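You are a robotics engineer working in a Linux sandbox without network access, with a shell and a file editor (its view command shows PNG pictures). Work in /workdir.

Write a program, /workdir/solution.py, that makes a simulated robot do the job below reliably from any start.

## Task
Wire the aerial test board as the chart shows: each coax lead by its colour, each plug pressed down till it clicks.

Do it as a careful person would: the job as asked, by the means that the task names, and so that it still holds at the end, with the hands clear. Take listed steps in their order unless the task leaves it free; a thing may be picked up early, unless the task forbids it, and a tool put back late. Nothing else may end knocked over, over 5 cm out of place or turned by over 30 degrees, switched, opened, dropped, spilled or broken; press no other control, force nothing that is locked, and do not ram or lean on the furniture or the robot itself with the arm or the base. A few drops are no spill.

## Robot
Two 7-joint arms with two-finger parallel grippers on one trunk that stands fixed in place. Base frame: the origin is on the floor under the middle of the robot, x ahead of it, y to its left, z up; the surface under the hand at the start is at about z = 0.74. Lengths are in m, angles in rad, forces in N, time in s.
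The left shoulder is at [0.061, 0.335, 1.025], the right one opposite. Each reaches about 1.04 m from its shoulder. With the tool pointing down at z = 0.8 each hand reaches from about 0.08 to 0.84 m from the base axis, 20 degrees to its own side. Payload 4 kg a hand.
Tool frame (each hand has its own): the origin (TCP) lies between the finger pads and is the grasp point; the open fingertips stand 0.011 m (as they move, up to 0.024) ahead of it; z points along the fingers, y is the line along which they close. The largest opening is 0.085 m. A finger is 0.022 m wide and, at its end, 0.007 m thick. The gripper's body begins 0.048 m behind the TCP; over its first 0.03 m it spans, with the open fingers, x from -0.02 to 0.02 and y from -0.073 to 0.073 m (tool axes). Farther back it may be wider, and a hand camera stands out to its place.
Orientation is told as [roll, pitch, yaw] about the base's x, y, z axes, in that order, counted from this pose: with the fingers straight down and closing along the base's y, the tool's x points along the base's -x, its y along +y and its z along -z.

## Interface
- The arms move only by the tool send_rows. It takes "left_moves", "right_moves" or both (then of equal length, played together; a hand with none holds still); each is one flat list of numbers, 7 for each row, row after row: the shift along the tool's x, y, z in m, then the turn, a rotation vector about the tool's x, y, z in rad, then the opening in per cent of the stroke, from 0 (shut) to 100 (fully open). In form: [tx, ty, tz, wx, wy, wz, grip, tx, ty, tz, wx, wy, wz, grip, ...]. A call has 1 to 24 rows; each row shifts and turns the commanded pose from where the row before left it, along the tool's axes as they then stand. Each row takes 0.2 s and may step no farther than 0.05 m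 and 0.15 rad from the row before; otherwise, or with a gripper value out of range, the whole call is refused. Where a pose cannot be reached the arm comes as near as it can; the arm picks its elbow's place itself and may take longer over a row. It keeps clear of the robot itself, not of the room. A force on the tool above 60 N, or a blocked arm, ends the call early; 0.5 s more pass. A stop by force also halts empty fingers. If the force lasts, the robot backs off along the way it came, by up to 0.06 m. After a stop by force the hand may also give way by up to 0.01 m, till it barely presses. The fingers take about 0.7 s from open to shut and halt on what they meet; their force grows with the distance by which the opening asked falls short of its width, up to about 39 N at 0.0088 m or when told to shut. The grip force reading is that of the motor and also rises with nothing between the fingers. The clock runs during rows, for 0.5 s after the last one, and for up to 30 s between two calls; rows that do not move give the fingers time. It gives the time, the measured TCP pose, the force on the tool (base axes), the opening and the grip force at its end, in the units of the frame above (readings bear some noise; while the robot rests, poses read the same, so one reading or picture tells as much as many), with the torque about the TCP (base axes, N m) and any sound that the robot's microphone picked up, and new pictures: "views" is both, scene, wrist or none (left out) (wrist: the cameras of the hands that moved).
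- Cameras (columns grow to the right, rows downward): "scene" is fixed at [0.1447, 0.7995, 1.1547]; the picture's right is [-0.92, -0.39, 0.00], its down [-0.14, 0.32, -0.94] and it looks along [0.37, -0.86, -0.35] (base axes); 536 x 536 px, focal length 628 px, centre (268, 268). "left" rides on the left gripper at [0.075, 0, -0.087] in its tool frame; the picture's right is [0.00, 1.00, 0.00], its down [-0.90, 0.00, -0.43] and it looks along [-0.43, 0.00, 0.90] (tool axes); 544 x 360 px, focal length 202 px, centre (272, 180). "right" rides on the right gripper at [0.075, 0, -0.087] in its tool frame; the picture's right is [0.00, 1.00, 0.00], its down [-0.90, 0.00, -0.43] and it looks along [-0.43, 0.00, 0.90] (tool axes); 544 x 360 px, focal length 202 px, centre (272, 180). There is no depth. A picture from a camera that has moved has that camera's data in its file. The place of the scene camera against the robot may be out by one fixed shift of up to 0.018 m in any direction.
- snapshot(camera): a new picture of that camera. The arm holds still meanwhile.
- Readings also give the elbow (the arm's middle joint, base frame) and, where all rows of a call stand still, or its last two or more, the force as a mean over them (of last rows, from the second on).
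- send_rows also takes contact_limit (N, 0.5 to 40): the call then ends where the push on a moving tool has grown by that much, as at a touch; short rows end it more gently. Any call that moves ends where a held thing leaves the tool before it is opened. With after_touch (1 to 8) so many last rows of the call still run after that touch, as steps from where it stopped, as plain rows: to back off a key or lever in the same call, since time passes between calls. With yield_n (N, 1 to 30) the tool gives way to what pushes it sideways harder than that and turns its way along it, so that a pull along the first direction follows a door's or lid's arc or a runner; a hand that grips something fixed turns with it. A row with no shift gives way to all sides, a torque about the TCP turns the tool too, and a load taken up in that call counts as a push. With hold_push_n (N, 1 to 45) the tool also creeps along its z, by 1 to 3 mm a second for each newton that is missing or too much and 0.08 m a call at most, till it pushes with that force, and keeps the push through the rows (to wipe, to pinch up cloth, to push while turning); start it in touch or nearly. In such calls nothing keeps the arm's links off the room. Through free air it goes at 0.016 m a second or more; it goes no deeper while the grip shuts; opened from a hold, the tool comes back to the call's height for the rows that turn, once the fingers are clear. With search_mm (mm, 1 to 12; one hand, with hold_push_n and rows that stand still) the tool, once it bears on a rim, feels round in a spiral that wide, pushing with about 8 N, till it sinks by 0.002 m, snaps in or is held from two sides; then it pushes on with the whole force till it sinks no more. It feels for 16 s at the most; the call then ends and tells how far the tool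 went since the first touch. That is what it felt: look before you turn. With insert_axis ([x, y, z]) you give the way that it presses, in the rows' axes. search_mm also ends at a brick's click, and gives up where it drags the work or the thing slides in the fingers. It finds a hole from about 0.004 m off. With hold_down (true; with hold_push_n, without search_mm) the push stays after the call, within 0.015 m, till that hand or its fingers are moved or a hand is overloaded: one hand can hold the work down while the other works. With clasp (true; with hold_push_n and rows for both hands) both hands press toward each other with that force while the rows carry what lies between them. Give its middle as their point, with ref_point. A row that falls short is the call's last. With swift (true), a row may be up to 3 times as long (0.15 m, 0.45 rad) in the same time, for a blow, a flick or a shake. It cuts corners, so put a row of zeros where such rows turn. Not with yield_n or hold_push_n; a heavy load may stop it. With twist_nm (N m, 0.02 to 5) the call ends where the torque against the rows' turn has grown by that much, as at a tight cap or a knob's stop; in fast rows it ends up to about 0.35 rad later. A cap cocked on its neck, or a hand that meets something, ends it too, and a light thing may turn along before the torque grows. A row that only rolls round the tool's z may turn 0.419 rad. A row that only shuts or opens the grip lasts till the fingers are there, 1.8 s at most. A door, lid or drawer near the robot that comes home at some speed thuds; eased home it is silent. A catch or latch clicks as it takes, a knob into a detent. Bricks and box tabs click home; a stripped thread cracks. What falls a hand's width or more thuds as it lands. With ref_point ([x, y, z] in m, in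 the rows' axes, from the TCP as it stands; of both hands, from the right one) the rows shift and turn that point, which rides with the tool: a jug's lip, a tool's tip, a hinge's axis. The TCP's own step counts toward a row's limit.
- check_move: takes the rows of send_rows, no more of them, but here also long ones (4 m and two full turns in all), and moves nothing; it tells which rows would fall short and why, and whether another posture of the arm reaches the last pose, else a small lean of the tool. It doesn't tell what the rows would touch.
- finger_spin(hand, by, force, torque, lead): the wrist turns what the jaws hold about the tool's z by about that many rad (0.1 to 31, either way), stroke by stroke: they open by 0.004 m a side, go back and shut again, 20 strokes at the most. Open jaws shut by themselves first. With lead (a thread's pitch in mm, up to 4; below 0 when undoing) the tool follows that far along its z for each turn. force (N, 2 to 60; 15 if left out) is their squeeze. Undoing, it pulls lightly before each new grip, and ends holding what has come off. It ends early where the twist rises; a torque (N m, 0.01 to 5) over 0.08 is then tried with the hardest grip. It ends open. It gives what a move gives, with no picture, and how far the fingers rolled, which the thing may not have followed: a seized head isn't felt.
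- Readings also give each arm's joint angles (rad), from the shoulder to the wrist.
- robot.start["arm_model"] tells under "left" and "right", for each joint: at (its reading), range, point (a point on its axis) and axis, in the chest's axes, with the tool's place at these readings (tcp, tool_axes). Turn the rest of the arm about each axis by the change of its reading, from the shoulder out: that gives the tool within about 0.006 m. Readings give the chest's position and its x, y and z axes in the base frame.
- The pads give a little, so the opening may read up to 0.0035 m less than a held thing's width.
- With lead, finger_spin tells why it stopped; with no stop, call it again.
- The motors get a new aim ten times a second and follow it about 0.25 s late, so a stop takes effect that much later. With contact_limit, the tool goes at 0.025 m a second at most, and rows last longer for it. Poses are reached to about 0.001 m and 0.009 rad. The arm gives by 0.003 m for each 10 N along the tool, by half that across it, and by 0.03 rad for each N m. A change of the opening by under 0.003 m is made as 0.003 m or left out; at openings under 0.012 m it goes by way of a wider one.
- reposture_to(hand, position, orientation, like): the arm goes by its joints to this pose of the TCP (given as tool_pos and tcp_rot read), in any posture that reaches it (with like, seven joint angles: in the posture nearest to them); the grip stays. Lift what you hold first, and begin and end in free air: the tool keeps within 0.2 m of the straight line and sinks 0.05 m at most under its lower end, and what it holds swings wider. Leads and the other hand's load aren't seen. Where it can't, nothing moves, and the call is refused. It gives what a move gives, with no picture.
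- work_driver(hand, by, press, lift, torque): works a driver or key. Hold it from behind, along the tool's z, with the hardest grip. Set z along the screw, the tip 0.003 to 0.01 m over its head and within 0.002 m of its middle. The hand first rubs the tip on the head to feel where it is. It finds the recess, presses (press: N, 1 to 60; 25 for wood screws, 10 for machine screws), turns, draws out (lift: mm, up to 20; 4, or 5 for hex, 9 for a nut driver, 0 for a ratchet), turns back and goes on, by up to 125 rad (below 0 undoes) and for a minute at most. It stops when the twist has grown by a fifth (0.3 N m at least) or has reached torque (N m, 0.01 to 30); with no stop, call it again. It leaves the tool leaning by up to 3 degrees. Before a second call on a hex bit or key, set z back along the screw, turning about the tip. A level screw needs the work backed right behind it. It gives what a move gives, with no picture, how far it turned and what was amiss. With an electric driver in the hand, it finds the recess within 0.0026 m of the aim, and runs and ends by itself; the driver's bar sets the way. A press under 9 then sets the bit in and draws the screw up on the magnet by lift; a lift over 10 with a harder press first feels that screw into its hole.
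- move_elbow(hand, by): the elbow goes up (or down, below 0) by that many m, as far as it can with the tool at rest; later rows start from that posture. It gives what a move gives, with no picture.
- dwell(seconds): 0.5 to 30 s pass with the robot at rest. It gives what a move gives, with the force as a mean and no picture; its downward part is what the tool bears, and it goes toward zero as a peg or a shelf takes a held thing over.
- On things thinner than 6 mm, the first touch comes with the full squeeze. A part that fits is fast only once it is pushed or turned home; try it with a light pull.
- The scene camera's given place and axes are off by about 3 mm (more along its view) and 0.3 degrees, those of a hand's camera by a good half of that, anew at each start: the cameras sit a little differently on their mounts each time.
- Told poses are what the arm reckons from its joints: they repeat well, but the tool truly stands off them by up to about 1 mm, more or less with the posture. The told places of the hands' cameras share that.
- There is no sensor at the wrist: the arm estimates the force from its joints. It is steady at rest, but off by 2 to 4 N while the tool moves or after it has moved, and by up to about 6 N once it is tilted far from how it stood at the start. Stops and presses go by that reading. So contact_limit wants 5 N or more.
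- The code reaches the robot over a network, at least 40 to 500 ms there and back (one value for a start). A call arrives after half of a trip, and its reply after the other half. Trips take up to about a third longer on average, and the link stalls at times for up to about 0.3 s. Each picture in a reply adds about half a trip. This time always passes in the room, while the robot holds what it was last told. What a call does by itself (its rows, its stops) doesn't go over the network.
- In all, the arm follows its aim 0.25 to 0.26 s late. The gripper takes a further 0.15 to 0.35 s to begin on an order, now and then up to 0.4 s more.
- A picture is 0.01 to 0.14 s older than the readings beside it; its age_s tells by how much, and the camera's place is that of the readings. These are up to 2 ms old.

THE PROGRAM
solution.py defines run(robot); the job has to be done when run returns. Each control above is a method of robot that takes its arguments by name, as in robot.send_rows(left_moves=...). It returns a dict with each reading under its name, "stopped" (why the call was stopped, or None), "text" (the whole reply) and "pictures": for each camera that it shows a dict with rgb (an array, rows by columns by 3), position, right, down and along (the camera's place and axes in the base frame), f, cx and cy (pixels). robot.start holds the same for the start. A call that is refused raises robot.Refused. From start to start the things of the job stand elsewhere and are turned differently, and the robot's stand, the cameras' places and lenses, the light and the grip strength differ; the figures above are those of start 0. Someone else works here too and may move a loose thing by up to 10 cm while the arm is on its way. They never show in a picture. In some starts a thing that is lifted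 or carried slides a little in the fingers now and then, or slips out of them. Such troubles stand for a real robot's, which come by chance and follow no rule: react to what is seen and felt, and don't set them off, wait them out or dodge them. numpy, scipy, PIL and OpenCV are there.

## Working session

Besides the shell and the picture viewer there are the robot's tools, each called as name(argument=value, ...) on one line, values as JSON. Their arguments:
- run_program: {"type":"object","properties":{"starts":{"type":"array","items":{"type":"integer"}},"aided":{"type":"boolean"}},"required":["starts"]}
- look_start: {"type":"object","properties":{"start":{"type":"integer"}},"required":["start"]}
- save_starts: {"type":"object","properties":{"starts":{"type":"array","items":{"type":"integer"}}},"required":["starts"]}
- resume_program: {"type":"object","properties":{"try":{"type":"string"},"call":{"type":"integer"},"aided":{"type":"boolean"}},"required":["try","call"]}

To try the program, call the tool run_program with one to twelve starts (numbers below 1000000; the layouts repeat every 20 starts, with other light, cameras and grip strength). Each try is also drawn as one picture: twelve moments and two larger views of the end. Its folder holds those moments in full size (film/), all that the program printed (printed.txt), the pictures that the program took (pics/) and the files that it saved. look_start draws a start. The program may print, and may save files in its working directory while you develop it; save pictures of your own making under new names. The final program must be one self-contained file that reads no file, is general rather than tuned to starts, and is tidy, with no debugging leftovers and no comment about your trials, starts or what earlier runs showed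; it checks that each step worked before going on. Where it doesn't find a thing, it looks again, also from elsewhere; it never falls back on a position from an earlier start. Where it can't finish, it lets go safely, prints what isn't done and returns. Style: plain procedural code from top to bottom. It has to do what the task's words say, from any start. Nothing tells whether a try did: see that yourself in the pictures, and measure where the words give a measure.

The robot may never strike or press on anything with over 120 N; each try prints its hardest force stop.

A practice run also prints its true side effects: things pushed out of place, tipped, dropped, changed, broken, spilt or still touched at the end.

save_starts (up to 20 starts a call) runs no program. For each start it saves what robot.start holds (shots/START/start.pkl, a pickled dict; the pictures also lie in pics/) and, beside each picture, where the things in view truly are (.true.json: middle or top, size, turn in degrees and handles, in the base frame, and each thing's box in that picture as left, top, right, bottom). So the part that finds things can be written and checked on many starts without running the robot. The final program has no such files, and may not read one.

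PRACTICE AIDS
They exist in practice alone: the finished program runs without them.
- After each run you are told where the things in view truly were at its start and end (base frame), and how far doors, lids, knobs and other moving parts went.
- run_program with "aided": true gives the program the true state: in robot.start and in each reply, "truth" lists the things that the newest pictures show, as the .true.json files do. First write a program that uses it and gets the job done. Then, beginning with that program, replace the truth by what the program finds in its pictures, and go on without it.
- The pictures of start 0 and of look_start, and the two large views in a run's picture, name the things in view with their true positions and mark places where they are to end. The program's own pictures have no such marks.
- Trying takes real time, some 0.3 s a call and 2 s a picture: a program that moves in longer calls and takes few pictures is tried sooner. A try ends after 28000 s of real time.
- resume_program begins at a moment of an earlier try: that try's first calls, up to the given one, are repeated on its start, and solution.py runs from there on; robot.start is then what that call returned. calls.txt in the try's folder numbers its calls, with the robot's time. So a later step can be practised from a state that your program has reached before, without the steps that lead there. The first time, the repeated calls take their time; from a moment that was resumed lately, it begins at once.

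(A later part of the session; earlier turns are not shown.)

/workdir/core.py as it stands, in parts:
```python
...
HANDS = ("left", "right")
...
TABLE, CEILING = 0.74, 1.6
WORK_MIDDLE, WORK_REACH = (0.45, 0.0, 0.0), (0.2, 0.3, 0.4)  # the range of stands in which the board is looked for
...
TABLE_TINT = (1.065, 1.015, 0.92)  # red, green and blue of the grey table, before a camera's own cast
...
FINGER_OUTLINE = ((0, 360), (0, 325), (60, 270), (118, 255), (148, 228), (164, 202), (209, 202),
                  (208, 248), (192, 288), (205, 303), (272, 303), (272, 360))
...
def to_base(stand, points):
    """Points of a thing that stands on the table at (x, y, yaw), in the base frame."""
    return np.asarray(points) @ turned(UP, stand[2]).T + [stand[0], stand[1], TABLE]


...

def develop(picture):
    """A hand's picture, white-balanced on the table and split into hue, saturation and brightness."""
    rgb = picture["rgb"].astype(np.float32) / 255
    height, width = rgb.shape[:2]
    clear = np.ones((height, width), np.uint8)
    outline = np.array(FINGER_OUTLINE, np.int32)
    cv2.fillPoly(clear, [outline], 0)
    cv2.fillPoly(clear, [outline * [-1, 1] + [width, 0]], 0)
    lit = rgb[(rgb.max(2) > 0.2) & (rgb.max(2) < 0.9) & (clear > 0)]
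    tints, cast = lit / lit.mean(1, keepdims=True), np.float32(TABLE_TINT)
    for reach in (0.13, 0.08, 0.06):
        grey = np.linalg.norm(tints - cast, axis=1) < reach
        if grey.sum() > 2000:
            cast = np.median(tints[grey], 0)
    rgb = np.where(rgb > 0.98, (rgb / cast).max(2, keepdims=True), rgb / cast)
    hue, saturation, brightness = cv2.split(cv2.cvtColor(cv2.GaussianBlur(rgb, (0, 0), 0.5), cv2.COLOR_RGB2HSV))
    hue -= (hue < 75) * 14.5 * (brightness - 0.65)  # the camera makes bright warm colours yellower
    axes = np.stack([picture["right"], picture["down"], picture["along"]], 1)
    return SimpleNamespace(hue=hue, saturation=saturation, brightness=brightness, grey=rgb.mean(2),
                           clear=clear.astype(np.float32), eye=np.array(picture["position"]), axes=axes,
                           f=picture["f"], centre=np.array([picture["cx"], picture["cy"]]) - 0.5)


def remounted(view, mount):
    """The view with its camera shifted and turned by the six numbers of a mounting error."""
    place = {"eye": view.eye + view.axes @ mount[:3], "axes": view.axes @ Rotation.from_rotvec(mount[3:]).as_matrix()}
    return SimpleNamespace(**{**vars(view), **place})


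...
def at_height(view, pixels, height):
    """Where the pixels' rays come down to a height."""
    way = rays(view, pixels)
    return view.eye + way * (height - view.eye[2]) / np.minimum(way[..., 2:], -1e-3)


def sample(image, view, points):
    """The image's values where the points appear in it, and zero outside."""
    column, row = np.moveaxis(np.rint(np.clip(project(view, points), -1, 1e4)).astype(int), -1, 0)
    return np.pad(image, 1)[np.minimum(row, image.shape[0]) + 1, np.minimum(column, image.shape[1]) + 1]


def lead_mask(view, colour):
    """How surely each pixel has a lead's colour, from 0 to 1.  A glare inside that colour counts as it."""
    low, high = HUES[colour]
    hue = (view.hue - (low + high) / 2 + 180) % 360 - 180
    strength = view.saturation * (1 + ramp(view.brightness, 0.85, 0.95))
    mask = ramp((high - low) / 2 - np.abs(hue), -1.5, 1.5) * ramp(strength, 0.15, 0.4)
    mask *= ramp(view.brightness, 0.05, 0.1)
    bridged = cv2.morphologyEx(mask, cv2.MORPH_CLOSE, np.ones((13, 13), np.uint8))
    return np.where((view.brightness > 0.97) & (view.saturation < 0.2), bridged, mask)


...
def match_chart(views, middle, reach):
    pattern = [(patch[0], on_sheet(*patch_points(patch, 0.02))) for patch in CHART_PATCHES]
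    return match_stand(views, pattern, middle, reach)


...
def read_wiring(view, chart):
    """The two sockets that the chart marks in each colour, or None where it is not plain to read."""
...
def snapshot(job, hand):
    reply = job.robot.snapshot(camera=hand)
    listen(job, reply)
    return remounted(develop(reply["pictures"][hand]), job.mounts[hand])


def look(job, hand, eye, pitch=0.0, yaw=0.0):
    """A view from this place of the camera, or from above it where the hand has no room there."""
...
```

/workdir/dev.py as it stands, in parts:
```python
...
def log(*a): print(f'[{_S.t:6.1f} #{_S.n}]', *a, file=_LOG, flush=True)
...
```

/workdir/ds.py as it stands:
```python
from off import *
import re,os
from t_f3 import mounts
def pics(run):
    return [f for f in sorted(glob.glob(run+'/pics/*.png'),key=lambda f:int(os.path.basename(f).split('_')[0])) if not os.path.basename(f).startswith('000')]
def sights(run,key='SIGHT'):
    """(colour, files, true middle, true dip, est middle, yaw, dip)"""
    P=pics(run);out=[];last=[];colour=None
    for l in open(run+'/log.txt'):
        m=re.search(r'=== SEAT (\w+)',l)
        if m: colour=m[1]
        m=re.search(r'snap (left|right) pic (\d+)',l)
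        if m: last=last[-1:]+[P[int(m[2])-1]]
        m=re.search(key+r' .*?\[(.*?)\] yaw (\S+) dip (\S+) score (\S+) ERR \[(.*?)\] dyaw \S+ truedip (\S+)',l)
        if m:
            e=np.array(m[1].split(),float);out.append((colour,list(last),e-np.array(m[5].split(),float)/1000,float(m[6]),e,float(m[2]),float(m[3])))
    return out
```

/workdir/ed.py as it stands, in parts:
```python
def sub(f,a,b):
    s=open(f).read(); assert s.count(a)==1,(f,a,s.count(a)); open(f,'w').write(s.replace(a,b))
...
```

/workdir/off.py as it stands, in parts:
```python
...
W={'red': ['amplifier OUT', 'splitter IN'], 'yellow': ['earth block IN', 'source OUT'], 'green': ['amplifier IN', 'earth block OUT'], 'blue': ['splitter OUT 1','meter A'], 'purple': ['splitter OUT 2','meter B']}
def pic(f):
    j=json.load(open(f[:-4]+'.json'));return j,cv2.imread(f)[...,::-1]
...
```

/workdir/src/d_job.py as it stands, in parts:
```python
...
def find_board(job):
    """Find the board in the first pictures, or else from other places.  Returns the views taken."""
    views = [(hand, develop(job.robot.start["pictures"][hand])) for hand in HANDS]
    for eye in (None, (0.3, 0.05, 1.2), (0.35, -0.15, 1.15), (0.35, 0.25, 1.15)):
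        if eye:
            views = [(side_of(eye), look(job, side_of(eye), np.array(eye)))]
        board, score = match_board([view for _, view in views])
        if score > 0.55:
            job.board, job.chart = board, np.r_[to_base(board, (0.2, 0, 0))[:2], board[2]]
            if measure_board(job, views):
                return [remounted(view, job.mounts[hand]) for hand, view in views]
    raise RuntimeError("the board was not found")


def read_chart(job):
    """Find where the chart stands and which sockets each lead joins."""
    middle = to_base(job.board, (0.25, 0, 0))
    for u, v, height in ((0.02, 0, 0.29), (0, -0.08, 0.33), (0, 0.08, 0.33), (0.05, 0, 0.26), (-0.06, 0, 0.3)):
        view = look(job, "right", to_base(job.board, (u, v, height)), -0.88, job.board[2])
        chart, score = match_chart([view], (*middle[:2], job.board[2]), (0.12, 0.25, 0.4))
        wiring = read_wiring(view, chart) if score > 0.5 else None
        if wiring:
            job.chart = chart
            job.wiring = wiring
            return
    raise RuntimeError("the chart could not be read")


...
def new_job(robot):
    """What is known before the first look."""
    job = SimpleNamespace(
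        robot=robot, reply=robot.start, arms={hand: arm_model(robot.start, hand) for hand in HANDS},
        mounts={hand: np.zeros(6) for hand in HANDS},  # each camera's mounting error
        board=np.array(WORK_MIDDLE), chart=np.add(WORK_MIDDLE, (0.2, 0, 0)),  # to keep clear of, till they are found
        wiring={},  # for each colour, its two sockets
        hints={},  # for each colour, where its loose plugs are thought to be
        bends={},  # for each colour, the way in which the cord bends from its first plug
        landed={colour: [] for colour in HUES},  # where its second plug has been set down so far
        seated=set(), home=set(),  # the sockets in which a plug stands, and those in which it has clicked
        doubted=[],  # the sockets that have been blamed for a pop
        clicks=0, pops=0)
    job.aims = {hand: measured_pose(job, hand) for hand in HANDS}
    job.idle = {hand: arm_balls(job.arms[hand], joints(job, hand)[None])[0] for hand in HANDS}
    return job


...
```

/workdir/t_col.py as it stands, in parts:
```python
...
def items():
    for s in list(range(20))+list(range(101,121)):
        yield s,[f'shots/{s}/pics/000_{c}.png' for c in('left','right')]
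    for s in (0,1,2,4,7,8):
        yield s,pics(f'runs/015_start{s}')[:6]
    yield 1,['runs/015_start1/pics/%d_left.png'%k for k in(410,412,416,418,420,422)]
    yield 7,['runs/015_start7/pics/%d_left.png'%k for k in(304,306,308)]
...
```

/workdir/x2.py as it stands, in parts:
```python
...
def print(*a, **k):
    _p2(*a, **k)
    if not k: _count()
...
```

View /workdir/v/v.png

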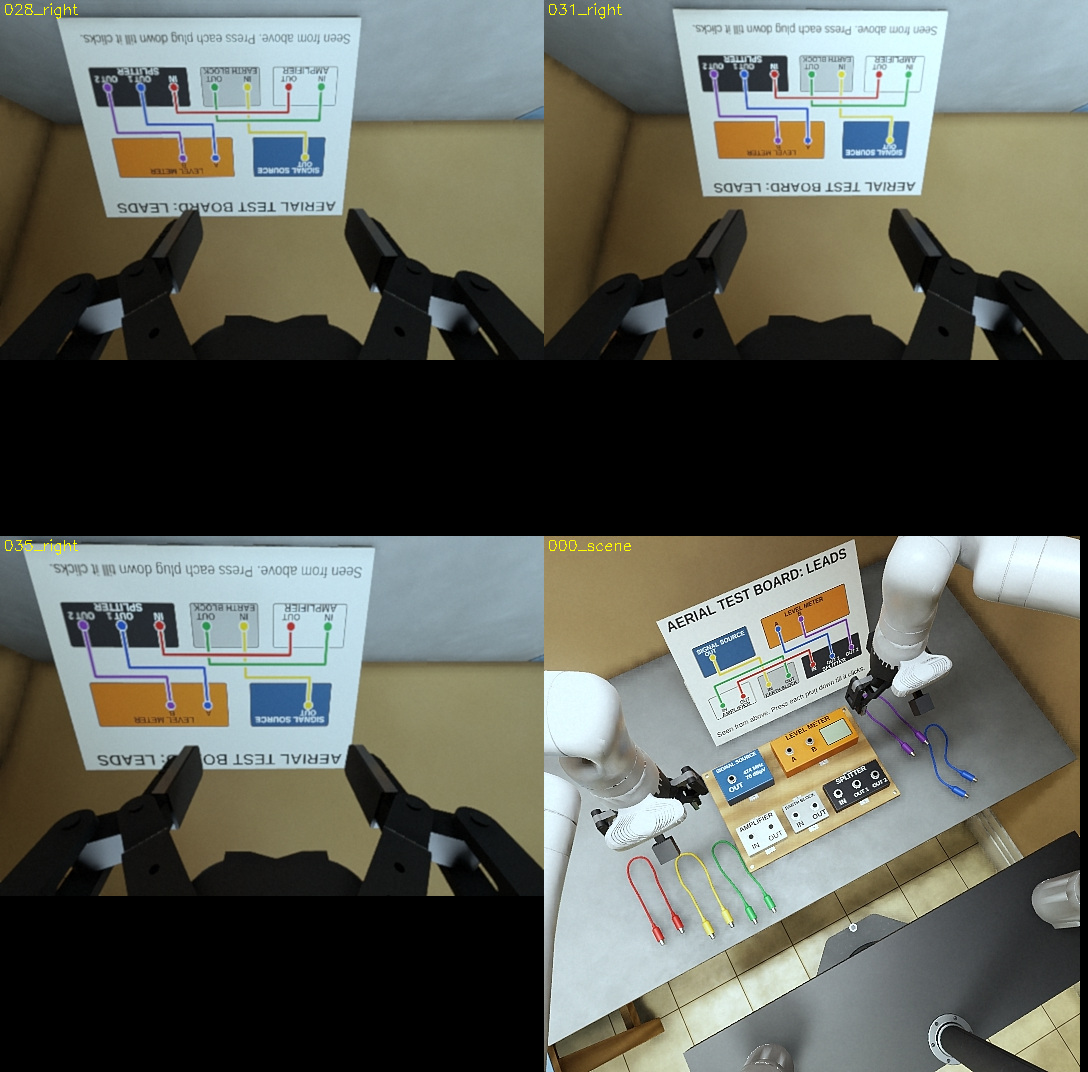

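```bash
cd /workdir; cat off.py | head -40; cat > t_cast.py <<'E'
from t_y import *
def cast_of(f):
    rgb=cv2.imread(f)[...,::-1].astype(np.float32)/255
    height, width = rgb.shape[:2]
    clear = np.ones((height, width), np.uint8)
    outline = np.array(FINGER_OUTLINE, np.int32)
    cv2.fillPoly(clear, [outline], 0); cv2.fillPoly(clear, [outline * [-1, 1] + [width, 0]], 0)
    lit = rgb[(rgb.max(2) > 0.2) & (rgb.max(2) < 0.9) & (clear > 0)]
    tints, cast = lit / lit.mean(1, keepdims=True), np.float32(TABLE_TINT)
    ns=[]
    for reach in (0.13, 0.08, 0.06):
        grey = np.linalg.norm(tints - cast, axis=1) < reach
        ns.append(int(grey.sum()))
        if grey.sum() > 2000: cast = np.median(tints[grey], 0)
    m=rgb.reshape(-1,3).mean(0)
    return cast,ns,m/m.mean()
if __name__=='__main__':
  for f in sorted(glob.glob('runs/'+sys.argv[1]+'/pics/*.png'))[:int(sys.argv[2])]:
    if 'scene' in f: continue
    print(f[-14:],*cast_of(f))
E
python t_cast.py 045_start145 30; python t_cast.py 045_start140 18; python - <<'E'
import cv2,numpy as np
for n in ('026','028','031','033','035','038'):
    a=cv2.imread(f'/workdir/runs/045_start145/pics/{n}_right.png')[...,::-1].astype(float)
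    g=a.reshape(-1,3); b=g[g.min(1)>150]
    print(n,len(b),np.median(b,0))
E
```

```text
from core import *
import core,json,pickle,time,sys,glob
np.set_printoptions(precision=4,suppress=True,linewidth=170)
W={'red': ['amplifier OUT', 'splitter IN'], 'yellow': ['earth block IN', 'source OUT'], 'green': ['amplifier IN', 'earth block OUT'], 'blue': ['splitter OUT 1','meter A'], 'purple': ['splitter OUT 2','meter B']}
def pic(f):
    j=json.load(open(f[:-4]+'.json'));return j,cv2.imread(f)[...,::-1]
def view(f,mounts=None):
    j,rgb=pic(f);v=develop({**j,'rgb':rgb})
    return remounted(v,mounts[f[:-4].split('_')[-1]]) if mounts else v
def fmt(p): return f'{p.middle} yaw {np.degrees(np.arctan2(p.axis[1], p.axis[0])):.0f} dip {-np.degrees(np.arcsin(p.axis[2])):.0f} score {p.score:.2f}'
s/000_left.png [1.015 1.    0.984] [79017, 73609, 70244] [1.035 1.007 0.958]
/000_right.png [1.065 1.081 0.854] [11187, 9059, 7808] [0.944 1.035 1.021]
s/005_left.png [1.023 1.    0.978] [82133, 78367, 76445] [1.089 1.001 0.91 ]
s/008_left.png [1.018 1.    0.982] [59264, 54181, 53152] [1.089 1.011 0.9  ]
s/012_left.png [1.017 1.    0.982] [70155, 66497, 64694] [1.067 1.006 0.928]
/018_right.png [1.089 1.078 0.834] [11669, 12547, 11228] [0.956 1.035 1.009]
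/022_right.png [0.988 1.082 0.926] [18373, 13827, 10119] [0.959 1.04  1.   ]
/026_right.png [1.055 1.081 0.863] [18872, 16976, 14716] [0.937 1.038 1.025]
/028_right.png [1.056 1.046 0.905] [3550, 807, 521] [0.999 1.043 0.958]
/031_right.png [1.058 1.043 0.903] [3865, 953, 544] [1.022 1.046 0.931]
/033_right.png [1.122 1.085 0.793] [4830, 32885, 41805] [1.008 1.046 0.946]
/035_right.png [1.044 1.042 0.934] [3275, 995, 610] [0.988 1.04  0.971]
/038_right.png [1.118 1.084 0.798] [5412, 24200, 30948] [1.013 1.048 0.939]
s/000_left.png [1.093 1.019 0.887] [69661, 68413, 64662] [1.131 1.026 0.844]
/000_right.png [1.061 1.028 0.91 ] [100796, 89207, 77291] [1.123 1.028 0.849]
s/005_left.png [1.109 1.02  0.869] [67745, 68465, 66171] [1.166 1.022 0.812]
s/008_left.png [1.098 1.019 0.881] [65609, 65099, 63265] [1.179 1.017 0.804]
s/012_left.png [1.107 1.021 0.872] [59935, 60123, 57903] [1.176 1.015 0.809]
/019_right.png [1.061 1.027 0.911] [75869, 71968, 65468] [1.122 1.029 0.849]
/021_right.png [1.045 1.024 0.931] [80152, 74116, 67133] [1.136 1.024 0.84 ]
/025_right.png [1.056 1.026 0.919] [76185, 72339, 68621] [1.119 1.025 0.856]
/028_right.png [1.07  1.025 0.903] [56425, 53881, 51660] [1.182 1.026 0.793]
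/031_right.png [1.063 1.029 0.907] [94001, 90823, 85377] [1.127 1.032 0.841]
/033_right.png [1.061 1.029 0.909] [84755, 72673, 62517] [1.143 1.031 0.826]
/037_right.png [1.082 1.033 0.886] [63556, 62542, 58963] [1.154 1.04  0.806]
/039_right.png [1.079 1.032 0.888] [59983, 57839, 51747] [1.153 1.035 0.812]
/057_right.png [1.082 1.032 0.885] [42425, 39772, 35658] [1.284 1.006 0.71 ]
/073_right.png [1.055 1.027 0.916] [83905, 71566, 62968] [1.138 1.033 0.829]
/076_right.png [1.065 1.03  0.904] [78113, 71705, 66573] [1.177 1.029 0.794]
/084_right.png [1.094 1.034 0.871] [77394, 77506, 75380] [1.142 1.037 0.82 ]
026 66073 [192. 207. 209.]
028 38834 [181. 204. 211.]
031 47695 [195. 217. 221.]
033 43874 [183. 205. 210.]
035 48079 [181. 204. 212.]
038 51226 [186. 211. 219.]
```

```bash
cd /workdir; ls shots | tr '\n' ' '; ls shots/3 shots/3/pics; cat shots/3/pics/*left*.true.json | head -c 1500; ls runs | sed 's/.*_start//' | sort -n | uniq | tr '\n' ' '
```

```text
0 1 10 101 102 103 104 105 106 107 108 109 11 110 111 112 113 114 115 116 117 118 119 12 120 13 14 15 16 17 18 19 2 3 4 5 6 7 8 9 shots/3:
pics
start.pkl

shots/3/pics:
000_left.json
000_left.png
000_left.true.json
000_right.json
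000_right.png
000_right.true.json
000_scene.json
000_scene.png
000_scene.true.json
{"time_s": 0.0, "things": [{"name": "yellow coax lead", "centre": [0.445, 0.36, 0.743], "corners": [[0.366, 0.369, 0.747], [0.373, 0.326, 0.747], [0.504, 0.353, 0.742], [0.504, 0.384, 0.742]], "top_z": 0.748, "box": [302, 63, 336, 149]}, {"name": "yellow coax plug", "centre": [0.343, 0.365, 0.747], "size": [0.015, 0.015, 0.048], "yaw": -81.0, "tilt": 90, "foot_top_z": [0.74, 0.755], "box": [325, 26, 335, 63]}, {"name": "yellow coax plug", "centre": [0.351, 0.322, 0.747], "size": [0.015, 0.015, 0.048], "yaw": -81.0, "tilt": 90, "foot_top_z": [0.74, 0.755], "box": [297, 32, 308, 68]}, {"name": "green coax lead", "centre": [0.539, 0.278, 0.743], "corners": [[0.461, 0.266, 0.747], [0.48, 0.226, 0.747], [0.602, 0.292, 0.742], [0.589, 0.319, 0.742]], "top_z": 0.748, "box": [245, 123, 294, 192]}, {"name": "green coax plug", "centre": [0.44, 0.256, 0.747], "size": [0.015, 0.015, 0.048], "yaw": -65.0, "tilt": 90, "foot_top_z": [0.74, 0.755], "box": [253, 96, 269, 124]}, {"name": "green coax plug", "centre": [0.459, 0.216, 0.747], "size": [0.015, 0.015, 0.048], "yaw": -65.0, "tilt": 90, "foot_top_z": [0.74, 0.755], "box": [231, 108, 247, 134]}, {"name": "red coax lead", "centre": [0.623, 0.415, 0.743], "corners": [[0.546, 0.399, 0.747], [0.682, 0.392, 0.742], [0.685, 0.426, 0.742], [0.548, 0.443, 0.747]], "top_z": 0.748, "box": [320, 167, 357, 225]}, {"name": "red coax plug", "centre": [0.525, 0.444, 0.747], "size": [0.015, 0.015, 0.048], "yaw": -94.0, "tilt": 90, "foot_top_z": [0.74, 0 1 2 3 4 5 6 7 8 9 12 13 16 23 24 25 27 30 31 32 34 35 37 38 39 40 41 42 43 45 46 48 49 50 53 54 56 57 58 59 60 61 62 63 64 65 66 67 68 69 71 72 73 75 78 80 82 87 91 93 121 122 124 127 130 132 133 134 135 136 137 139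 140 145 147 150 152 153 154 155 156 157 158 159 200 201 202 203 204 205 206 207 208 209 210 211 
```

save_starts(starts=[1000,1001,1002,1003,1004,1005,1006,1007,1008,1009,1010,1011,1012,1013,1014,1015,1016,1017,1018,1019])

```text
shots/1000: start.pkl, pics/000_scene.true.json, pics/000_right.true.json, pics/000_left.true.json
shots/1001: start.pkl, pics/000_scene.true.json, pics/000_right.true.json, pics/000_left.true.json
shots/1002: start.pkl, pics/000_scene.true.json, pics/000_right.true.json, pics/000_left.true.json
shots/1003: start.pkl, pics/000_scene.true.json, pics/000_right.true.json, pics/000_left.true.json
shots/1004: start.pkl, pics/000_scene.true.json, pics/000_right.true.json, pics/000_left.true.json
shots/1005: start.pkl, pics/000_scene.true.json, pics/000_right.true.json, pics/000_left.true.json
shots/1006: start.pkl, pics/000_scene.true.json, pics/000_right.true.json, pics/000_left.true.json
shots/1007: start.pkl, pics/000_scene.true.json, pics/000_right.true.json, pics/000_left.true.json
shots/1008: start.pkl, pics/000_scene.true.json, pics/000_right.true.json, pics/000_left.true.json
shots/1009: start.pkl, pics/000_scene.true.json, pics/000_right.true.json, pics/000_left.true.json
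shots/1010: start.pkl, pics/000_scene.true.json, pics/000_right.true.json, pics/000_left.true.json
shots/1011: start.pkl, pics/000_scene.true.json, pics/000_right.true.json, pics/000_left.true.json
shots/1012: start.pkl, pics/000_scene.true.json, pics/000_right.true.json, pics/000_left.true.json
shots/1013: start.pkl, pics/000_scene.true.json, pics/000_right.true.json, pics/000_left.true.json
shots/1014: start.pkl, pics/000_scene.true.json, pics/000_right.true.json, pics/000_left.true.json
shots/1015: start.pkl, pics/000_scene.true.json, pics/000_right.true.json, pics/000_left.true.json
shots/1016: start.pkl, pics/000_scene.true.json, pics/000_right.true.json, pics/000_left.true.json
shots/1017: start.pkl, pics/000_scene.true.json, pics/000_right.true.json, pics/000_left.true.json
shots/1018: start.pkl, pics/000_scene.true.json, pics/000_right.true.json, pics/000_left.true.json
shots/1019: start.pkl, pics/000_scene.true.json, pics/000_right.true.json, pics/000_left.true.json
```

save_starts(starts=[1020,1021,1022,1023,1024,1025,1026,1027,1028,1029,1030,1031,1032,1033,1034,1035,1036,1037,1038,1039])

```text
shots/1020: start.pkl, pics/000_scene.true.json, pics/000_right.true.json, pics/000_left.true.json
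shots/1021: start.pkl, pics/000_scene.true.json, pics/000_right.true.json, pics/000_left.true.json
shots/1022: start.pkl, pics/000_scene.true.json, pics/000_right.true.json, pics/000_left.true.json
shots/1023: start.pkl, pics/000_scene.true.json, pics/000_right.true.json, pics/000_left.true.json
shots/1024: start.pkl, pics/000_scene.true.json, pics/000_right.true.json, pics/000_left.true.json
shots/1025: start.pkl, pics/000_scene.true.json, pics/000_right.true.json, pics/000_left.true.json
shots/1026: start.pkl, pics/000_scene.true.json, pics/000_right.true.json, pics/000_left.true.json
shots/1027: start.pkl, pics/000_scene.true.json, pics/000_right.true.json, pics/000_left.true.json
shots/1028: start.pkl, pics/000_scene.true.json, pics/000_right.true.json, pics/000_left.true.json
shots/1029: start.pkl, pics/000_scene.true.json, pics/000_right.true.json, pics/000_left.true.json
shots/1030: start.pkl, pics/000_scene.true.json, pics/000_right.true.json, pics/000_left.true.json
shots/1031: start.pkl, pics/000_scene.true.json, pics/000_right.true.json, pics/000_left.true.json
shots/1032: start.pkl, pics/000_scene.true.json, pics/000_right.true.json, pics/000_left.true.json
shots/1033: start.pkl, pics/000_scene.true.json, pics/000_right.true.json, pics/000_left.true.json
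shots/1034: start.pkl, pics/000_scene.true.json, pics/000_right.true.json, pics/000_left.true.json
shots/1035: start.pkl, pics/000_scene.true.json, pics/000_right.true.json, pics/000_left.true.json
shots/1036: start.pkl, pics/000_scene.true.json, pics/000_right.true.json, pics/000_left.true.json
shots/1037: start.pkl, pics/000_scene.true.json, pics/000_right.true.json, pics/000_left.true.json
shots/1038: start.pkl, pics/000_scene.true.json, pics/000_right.true.json, pics/000_left.true.json
shots/1039: start.pkl, pics/000_scene.true.json, pics/000_right.true.json, pics/000_left.true.json
```

save_starts(starts=[1040,1041,1042,1043,1044,1045,1046,1047,1048,1049,1050,1051,1052,1053,1054,1055,1056,1057,1058,1059])

```text
shots/1040: start.pkl, pics/000_scene.true.json, pics/000_right.true.json, pics/000_left.true.json
shots/1041: start.pkl, pics/000_scene.true.json, pics/000_right.true.json, pics/000_left.true.json
shots/1042: start.pkl, pics/000_scene.true.json, pics/000_right.true.json, pics/000_left.true.json
shots/1043: start.pkl, pics/000_scene.true.json, pics/000_right.true.json, pics/000_left.true.json
shots/1044: start.pkl, pics/000_scene.true.json, pics/000_right.true.json, pics/000_left.true.json
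shots/1045: start.pkl, pics/000_scene.true.json, pics/000_right.true.json, pics/000_left.true.json
shots/1046: start.pkl, pics/000_scene.true.json, pics/000_right.true.json, pics/000_left.true.json
shots/1047: start.pkl, pics/000_scene.true.json, pics/000_right.true.json, pics/000_left.true.json
shots/1048: start.pkl, pics/000_scene.true.json, pics/000_right.true.json, pics/000_left.true.json
shots/1049: start.pkl, pics/000_scene.true.json, pics/000_right.true.json, pics/000_left.true.json
shots/1050: start.pkl, pics/000_scene.true.json, pics/000_right.true.json, pics/000_left.true.json
shots/1051: start.pkl, pics/000_scene.true.json, pics/000_right.true.json, pics/000_left.true.json
shots/1052: start.pkl, pics/000_scene.true.json, pics/000_right.true.json, pics/000_left.true.json
shots/1053: start.pkl, pics/000_scene.true.json, pics/000_right.true.json, pics/000_left.true.json
shots/1054: start.pkl, pics/000_scene.true.json, pics/000_right.true.json, pics/000_left.true.json
shots/1055: start.pkl, pics/000_scene.true.json, pics/000_right.true.json, pics/000_left.true.json
shots/1056: start.pkl, pics/000_scene.true.json, pics/000_right.true.json, pics/000_left.true.json
shots/1057: start.pkl, pics/000_scene.true.json, pics/000_right.true.json, pics/000_left.true.json
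shots/1058: start.pkl, pics/000_scene.true.json, pics/000_right.true.json, pics/000_left.true.json
shots/1059: start.pkl, pics/000_scene.true.json, pics/000_right.true.json, pics/000_left.true.json
```

save_starts(starts=[1060,1061,1062,1063,1064,1065,1066,1067,1068,1069,1070,1071,1072,1073,1074,1075,1076,1077,1078,1079])

```text
shots/1060: start.pkl, pics/000_scene.true.json, pics/000_right.true.json, pics/000_left.true.json
shots/1061: start.pkl, pics/000_scene.true.json, pics/000_right.true.json, pics/000_left.true.json
shots/1062: start.pkl, pics/000_scene.true.json, pics/000_right.true.json, pics/000_left.true.json
shots/1063: start.pkl, pics/000_scene.true.json, pics/000_right.true.json, pics/000_left.true.json
shots/1064: start.pkl, pics/000_scene.true.json, pics/000_right.true.json, pics/000_left.true.json
shots/1065: start.pkl, pics/000_scene.true.json, pics/000_right.true.json, pics/000_left.true.json
shots/1066: start.pkl, pics/000_scene.true.json, pics/000_right.true.json, pics/000_left.true.json
shots/1067: start.pkl, pics/000_scene.true.json, pics/000_right.true.json, pics/000_left.true.json
shots/1068: start.pkl, pics/000_scene.true.json, pics/000_right.true.json, pics/000_left.true.json
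shots/1069: start.pkl, pics/000_scene.true.json, pics/000_right.true.json, pics/000_left.true.json
shots/1070: start.pkl, pics/000_scene.true.json, pics/000_right.true.json, pics/000_left.true.json
shots/1071: start.pkl, pics/000_scene.true.json, pics/000_right.true.json, pics/000_left.true.json
shots/1072: start.pkl, pics/000_scene.true.json, pics/000_right.true.json, pics/000_left.true.json
shots/1073: start.pkl, pics/000_scene.true.json, pics/000_right.true.json, pics/000_left.true.json
shots/1074: start.pkl, pics/000_scene.true.json, pics/000_right.true.json, pics/000_left.true.json
shots/1075: start.pkl, pics/000_scene.true.json, pics/000_right.true.json, pics/000_left.true.json
shots/1076: start.pkl, pics/000_scene.true.json, pics/000_right.true.json, pics/000_left.true.json
shots/1077: start.pkl, pics/000_scene.true.json, pics/000_right.true.json, pics/000_left.true.json
shots/1078: start.pkl, pics/000_scene.true.json, pics/000_right.true.json, pics/000_left.true.json
shots/1079: start.pkl, pics/000_scene.true.json, pics/000_right.true.json, pics/000_left.true.json
```

```bash
cd /workdir; cat > t_cast2.py <<'E'
from t_cast import *
files={}
for f in glob.glob('shots/*/pics/000_[lr]*.png'): files[(int(f.split('/')[1]),f[-9:-4].strip('_'))]=f
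for f in glob.glob('runs/*/pics/000_[lr]*.png'): files[(int(f.split('/')[1].split('start')[1]),f[-9:-4].strip('_'))]=f
rows=[]
for k,f in sorted(files.items()):
    j,rgb=pic(f);v=develop({**j,'rgb':rgb});rgb=rgb/255.
    px=np.stack(np.meshgrid(np.arange(544),np.arange(360)),-1)
    P=at_height(v,px.astype(float),TABLE)
    m=(P[...,0]>.33)&(P[...,0]<.75)&(np.abs(P[...,1])<.55)&(v.clear>0)&(rgb.max(2)>.2)&(rgb.max(2)<.9)
    t=rgb[m]/rgb[m].mean(1,keepdims=True);c=np.median(t,0)
    share=(np.linalg.norm(t-c,axis=1)<.06).mean()
    g=rgb.mean(2);noise=np.median(np.abs(g-cv2.GaussianBlur(g,(0,0),1))[m])*255
    lap=np.percentile(np.abs(cv2.Laplacian(cv2.GaussianBlur(g,(0,0),.5),-1)),99.5)/np.percentile(np.hypot(*np.gradient(cv2.GaussianBlur(g,(0,0),2))),99.5)
    old=cast_of(f)[0]
    rows.append((k,c,m.sum(),share,np.median(g[m]),noise,lap,np.linalg.norm(old-c)))
pickle.dump(rows,open('casts.pkl','wb'))
C=np.array([r[1] for r in rows]);print(len(rows),np.percentile(C,[0,1,5,50,95,99,100],axis=0))
for i,n in ((2,'n'),(3,'share'),(4,'bright'),(5,'noise'),(6,'sharp'),(7,'olderr')):
    a=np.array([r[i] for r in rows]);o=a.argsort();print(n,np.percentile(a,[0,1,5,50,95,99,100]),[rows[x][0] for x in o[:5]],[rows[x][0] for x in o[-5:]])
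d=np.linalg.norm(C-np.median(C,0),axis=1)
for x in d.argsort()[::-1][:14]: print(rows[x][0],rows[x][1],round(d[x],3),round(rows[x][7],3))
E
python t_cast2.py
```

```text
406 [[0.904 0.977 0.806]
 [0.963 0.993 0.843]
 [1.004 0.999 0.861]
 [1.068 1.015 0.917]
 [1.125 1.033 0.983]
 [1.155 1.04  1.004]
 [1.19  1.045 1.069]]
n [ 36918.    45814.6   54358.    73775.   106064.   111222.95 114186.  ] [(1040, 'left'), (102, 'left'), (1, 'left'), (112, 'left'), (206, 'left')] [(4, 'left'), (127, 'right'), (210, 'left'), (1060, 'left'), (1064, 'left')]
share [0.373 0.478 0.536 0.67  0.75  0.782 0.815] [(31, 'right'), (206, 'right'), (39, 'right'), (1011, 'right'), (1016, 'right')] [(1078, 'left'), (49, 'left'), (1049, 'left'), (1067, 'left'), (72, 'left')]
bright [0.365 0.384 0.419 0.544 0.685 0.729 0.78 ] [(108, 'right'), (31, 'right'), (6, 'right'), (1028, 'right'), (208, 'right')] [(17, 'left'), (5, 'left'), (1067, 'left'), (72, 'left'), (67, 'left')]
noise [0.44  0.498 0.547 0.918 1.499 1.62  1.731] [(1068, 'right'), (1060, 'left'), (118, 'right'), (1048, 'right'), (107, 'right')] [(75, 'left'), (1045, 'left'), (1075, 'left'), (1071, 'left'), (16, 'left')]
sharp [1.247 1.39  1.602 3.341 6.693 7.5   8.053] [(210, 'right'), (1076, 'right'), (12, 'left'), (153, 'left'), (157, 'right')] [(147, 'right'), (31, 'right'), (1032, 'right'), (119, 'right'), (59, 'left')]
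olderr [0.    0.001 0.003 0.015 0.038 0.053 0.273] [(5, 'left'), (72, 'left'), (1023, 'left'), (1000, 'left'), (1049, 'left')] [(106, 'right'), (1071, 'right'), (206, 'right'), (31, 'right'), (145, 'right')]
(145, 'right') [0.904 1.028 1.069] 0.224 0.273
(137, 'left') [0.938 1.012 1.05 ] 0.187 0.002
(1071, 'right') [1.19  1.    0.806] 0.165 0.057
(202, 'left') [0.944 1.04  1.015] 0.16 0.004
(159, 'right') [0.954 1.03  1.015] 0.151 0.017
(31, 'right') [1.178 1.002 0.82 ] 0.147 0.075
(1035, 'right') [1.168 1.016 0.814] 0.144 0.016
(57, 'left') [0.963 1.031 1.004] 0.138 0.004
(130, 'left') [0.971 1.028 1.002] 0.13 0.005
(67, 'left') [0.978 1.019 1.002] 0.123 0.003
(1029, 'left') [0.985 1.014 1.002] 0.118 0.007
(1032, 'right') [0.988 1.012 1.002] 0.117 0.006
(108, 'right') [1.156 1.005 0.841] 0.116 0.04
(1052, 'right') [0.989 1.017 0.996] 0.112 0.003
```

```bash
cd /workdir; cat ed.py; cat build.sh; cat > e4.py <<'E'
from ed import *
sub(B,'''def develop(picture):
    """A hand's picture, white-balanced on the table and split into hue, saturation and brightness."""''',
'''def develop(picture, cast):
    """A hand's picture, white-balanced on the greys near a colour cast, as hue, saturation and brightness."""''')
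sub(B,'''    tints, cast = lit / lit.mean(1, keepdims=True), np.float32(TABLE_TINT)
''','''    tints, cast = lit / lit.mean(1, keepdims=True), np.float32(cast)
''')
sub(B,'''def lead_mask(view, colour):''','''def colour_cast(picture):
    """The tint in which a camera shows the grey bench, from a picture that looks down on it."""
    view = develop(picture, TABLE_TINT)
    points = np.mgrid[-0.12:0.3:0.005, -0.55:0.55:0.005, TABLE:1].reshape(3, -1).T + WORK_MIDDLE
    rgb = np.stack([sample(layer * view.clear, view, points) for layer in np.moveaxis(picture["rgb"], -1, 0)], -1)
    lit = rgb[(rgb.max(1) > 50) & (rgb.max(1) < 230)]
    return np.median(lit / lit.mean(1, keepdims=True), 0) if len(lit) > 500 else TABLE_TINT


def lead_mask(view, colour):''')
sub(C,'develop(reply["pictures"][hand])','develop(reply["pictures"][hand], job.casts[hand])')
sub(D,'develop(job.robot.start["pictures"][hand]))','develop(job.robot.start["pictures"][hand], job.casts[hand]))')
sub(D,'''        board=np.array(WORK_MIDDLE), chart''','''        casts={hand: colour_cast(robot.start["pictures"][hand]) for hand in HANDS},
        board=np.array(WORK_MIDDLE), chart''')
sub(D,'''    for u, v, height in ((0.02, 0, 0.29), (0, -0.08, 0.33), (0, 0.08, 0.33), (0.05, 0, 0.26), (-0.06, 0, 0.3)):
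        view = look(job, "right", to_base(job.board, (u, v, height)), -0.88, job.board[2])
''','''    eyes = (0.02, 0, 0.29), (0, -0.08, 0.33), (0, 0.08, 0.33), (0.05, 0, 0.26), (-0.06, 0, 0.3)
    for hand, eye in product(("right", "left"), eyes):
        view = look(job, hand, to_base(job.board, eye), -0.88, job.board[2])
''')
E
python e4.py; ./build.sh dev.py
python - <<'E'
import re
s=open('/workdir/off.py').read()
s=s.replace("v=develop({**j,'rgb':rgb})\n","v=develop({**j,'rgb':rgb},camcast(f))\n").replace("def view(","import functools,os\n@functools.lru_cache(None)\ndef _cc(f):\n    j,rgb=pic(f);return colour_cast({**j,'rgb':rgb})\ndef camcast(f): return _cc(os.path.dirname(f)+'/000_'+f.split('_')[-1])\ndef view(")
open('/workdir/off.py','w').write(s)
E
cat > t_ch2.py <<'E'
from t_y import *
from multiprocessing import Pool
def one(run):
    try: L=open(run+'/log.txt').read()
    except: return None
    m=re.search(r'BOARD \[(.*?)\]',L)
    if not m: return None
    board=np.array(m[1].split(),float);P=pics(run);out=[]
    for m in re.finditer(r'snap (\w+) pic (\d+).*\n.*match_chart',L):
        v=view(P[int(m[2])-1]);mid=to_base(board,(.25,0,0))
        ch,s=match_chart([v],(*mid[:2],board[2]),(.12,.25,.4));w=read_wiring(v,ch)
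        out.append((round(s,2),w and all(sorted(w[c])==sorted(W[c]) for c in W)))
    return run,out
R=[r for r in sorted(glob.glob('runs/04[0-9]*')+glob.glob('runs/03[0-9]*'))]
with Pool(8) as p:
    res=[r for r in p.map(one,R) if r and r[1]]
print(len(res),sorted(s for r in res for s,_ in r[1])[:10])
for r in res:
    if len(r[1])>1 or not r[1][0][1]: print(r)
E
nproc; time python t_ch2.py
```

```text
def sub(f,a,b):
    s=open(f).read(); assert s.count(a)==1,(f,a,s.count(a)); open(f,'w').write(s.replace(a,b))
def cut(f,a,b,new):
    s=open(f).read(); i,j=s.index(a),(s.index(b) if b else len(s)); assert i<j; open(f,'w').write(s[:i]+new+s[j:])
A,B,C,D=('src/'+x for x in('a_head.py','b_see.py','c_arm.py','d_job.py'))
#!/bin/bash
# build.sh [dev files...] -> solution.py
cd /workdir; cat src/a_head.py src/b_see.py src/c_arm.py src/d_job.py > core.py; cat core.py "$@" > solution.py; python3 -c "import ast;ast.parse(open('/workdir/solution.py').read())"
2
73 [np.float64(0.81), np.float64(0.81), np.float64(0.81), np.float64(0.83), np.float64(0.83), np.float64(0.84), np.float64(0.86), np.float64(0.86), np.float64(0.86), np.float64(0.86)]
('runs/030_start1', [(np.float64(0.81), None)])
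('runs/030_start3', [(np.float64(0.83), None)])
('runs/031_start23', [(np.float64(0.83), None)])
('runs/033_start48', [(np.float64(0.81), None)])
('runs/037_start65', [(np.float64(0.81), None)])
('runs/045_start145', [(np.float64(0.92), True), (np.float64(0.91), True), (np.float64(0.94), True), (np.float64(0.94), True), (np.float64(0.92), True)])
real	0m35.900s
user	1m7.322s
sys	0m0.691s
```

```bash
cd /workdir; cat > t_ch3.py <<'E'
from t_y import *
for run in ('030_start1','030_start3','031_start23','033_start48','037_start65'):
    run='runs/'+run;L=open(run+'/log.txt').read()
    board=np.array(re.search(r'BOARD \[(.*?)\]',L)[1].split(),float);P=pics(run)
    m=re.search(r'snap (\w+) pic (\d+).*\n.*match_chart(.*)',L);print(run,m[3][:170])
    v=view(P[int(m[2])-1]);mid=to_base(board,(.25,0,0))
    ch,s=match_chart([v],(*mid[:2],board[2]),(.12,.25,.4));print('  ',ch,s)
    ch,s=match_chart([v],ch,(.03,.03,.2));print('  ',ch,s,bool(read_wiring(v,ch)))
E
python t_ch3.py
```

```text
runs/030_start1  (array([ 0.6347, -0.0806, -0.0889]), np.float64(0.9118160694869475)) [{'name': 'wiring chart', 'centre': [0.736, -0.088, 0.873], 'size': [0.42, 0.193, 0.265], 'yaw': -94
   [ 0.629 -0.083 -0.039] 0.8143363703073985
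   [ 0.636 -0.079 -0.099] 0.8206886413176337 False
runs/030_start3  (array([0.6845, 0.0382, 0.06  ]), np.float64(0.9063517346510451)) [{'name': 'wiring chart', 'centre': [0.784, 0.045, 0.873], 'size': [0.42, 0.193, 0.265], 'yaw': -86.0, 
   [0.674 0.022 0.08 ] 0.8252853250495462
   [0.674 0.022 0.08 ] 0.8252853250495462 False
runs/031_start23  (array([0.682 , 0.0395, 0.0516]), np.float64(0.9179332441557376)) [{'name': 'wiring chart', 'centre': [0.784, 0.045, 0.873], 'size': [0.42, 0.193, 0.265], 'yaw': -86.0, 
   [0.673 0.025 0.092] 0.8279849023853326
   [0.673 0.025 0.092] 0.8279849023853326 False
runs/033_start48  (array([ 0.6403,  0.1432, -0.0572]), np.float64(0.8699594378893618)) [{'name': 'wiring chart', 'centre': [0.743, 0.142, 0.873], 'size': [0.42, 0.193, 0.265], 'yaw': -92.
   [ 0.64   0.155 -0.117] 0.8070355441800919
   [ 0.64   0.155 -0.117] 0.8070355441800919 False
runs/037_start65  (array([ 0.6984, -0.0705,  0.0211]), np.float64(0.9037899819392841)) [{'name': 'wiring chart', 'centre': [0.803, -0.07, 0.873], 'size': [0.42, 0.193, 0.265], 'yaw': -90.
   [ 0.696 -0.066  0.011] 0.810800162410192
   [ 0.696 -0.066  0.011] 0.810800162410192 False
```

```bash
cd /workdir; cat > t_ch3.py <<'E'
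from t_y import *
for run in ('030_start1','030_start3','031_start23','033_start48','037_start65'):
    run='runs/'+run;L=open(run+'/log.txt').read()
    b=re.search(r'BOARD \[(.*?)\].*right.: array\((.*?)\)',L);board=np.array(b[1].split(),float);P=pics(run);mount=np.array(eval(b[2]))
    m=re.search(r'snap (\w+) pic (\d+).*\n.*match_chart(.*)',L);f=P[int(m[2])-1];j,rgb=pic(f);print(f,camcast(f),mount)
    for cast in (TABLE_TINT,camcast(f)):
      for mo in (mount*0,mount):
        v=remounted(develop({**j,'rgb':rgb},cast),mo);mid=to_base(board,(.25,0,0))
        ch,s=match_chart([v],(*mid[:2],board[2]),(.12,.25,.4));print('  ',ch,s,bool(read_wiring(v,ch)))
E
python t_ch3.py
```

```text
runs/030_start1/pics/027_right.png [1.132 1.008 0.86 ] [-0.001  0.001  0.001 -0.006  0.    -0.001]
   [ 0.629 -0.083 -0.039] 0.8143363703073985 False
   [ 0.635 -0.081 -0.089] 0.9202079027972494 True
   [ 0.629 -0.083 -0.039] 0.8143363703073985 False
   [ 0.635 -0.081 -0.089] 0.9202079027972494 True
runs/030_start3/pics/031_right.png [1.106 1.018 0.877] [ 0.     0.002 -0.    -0.003 -0.003  0.002]
   [0.674 0.022 0.08 ] 0.8252853250495462 False
   [0.685 0.038 0.06 ] 0.9117072957433738 True
   [0.674 0.022 0.08 ] 0.8252853250495462 False
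   [0.685 0.038 0.06 ] 0.9117072957433738 True
runs/031_start23/pics/027_right.png [1.08  1.018 0.901] [-0.001  0.002  0.    -0.003 -0.     0.003]
   [0.673 0.025 0.092] 0.8279849023853326 False
   [0.685 0.042 0.052] 0.9187954163051488 True
   [0.673 0.025 0.092] 0.8279849023853326 False
   [0.685 0.042 0.052] 0.9187954163051488 True
runs/033_start48/pics/029_right.png [1.079 1.015 0.908] [-0.002  0.002 -0.001 -0.005 -0.001  0.002]
   [ 0.64   0.155 -0.117] 0.8070355441800919 False
   [ 0.64   0.143 -0.057] 0.8699594378893618 True
   [ 0.64   0.155 -0.117] 0.8070355441800919 False
   [ 0.64   0.143 -0.057] 0.8699594378893618 True
runs/037_start65/pics/029_right.png [1.103 1.009 0.89 ] [-0.002  0.001 -0.001 -0.002 -0.    -0.01 ]
   [ 0.696 -0.066  0.011] 0.810800162410192 False
   [ 0.698 -0.07   0.021] 0.9037899819392841 True
   [ 0.696 -0.066  0.011] 0.810800162410192 False
   [ 0.698 -0.07   0.021] 0.9037899819392841 True
```

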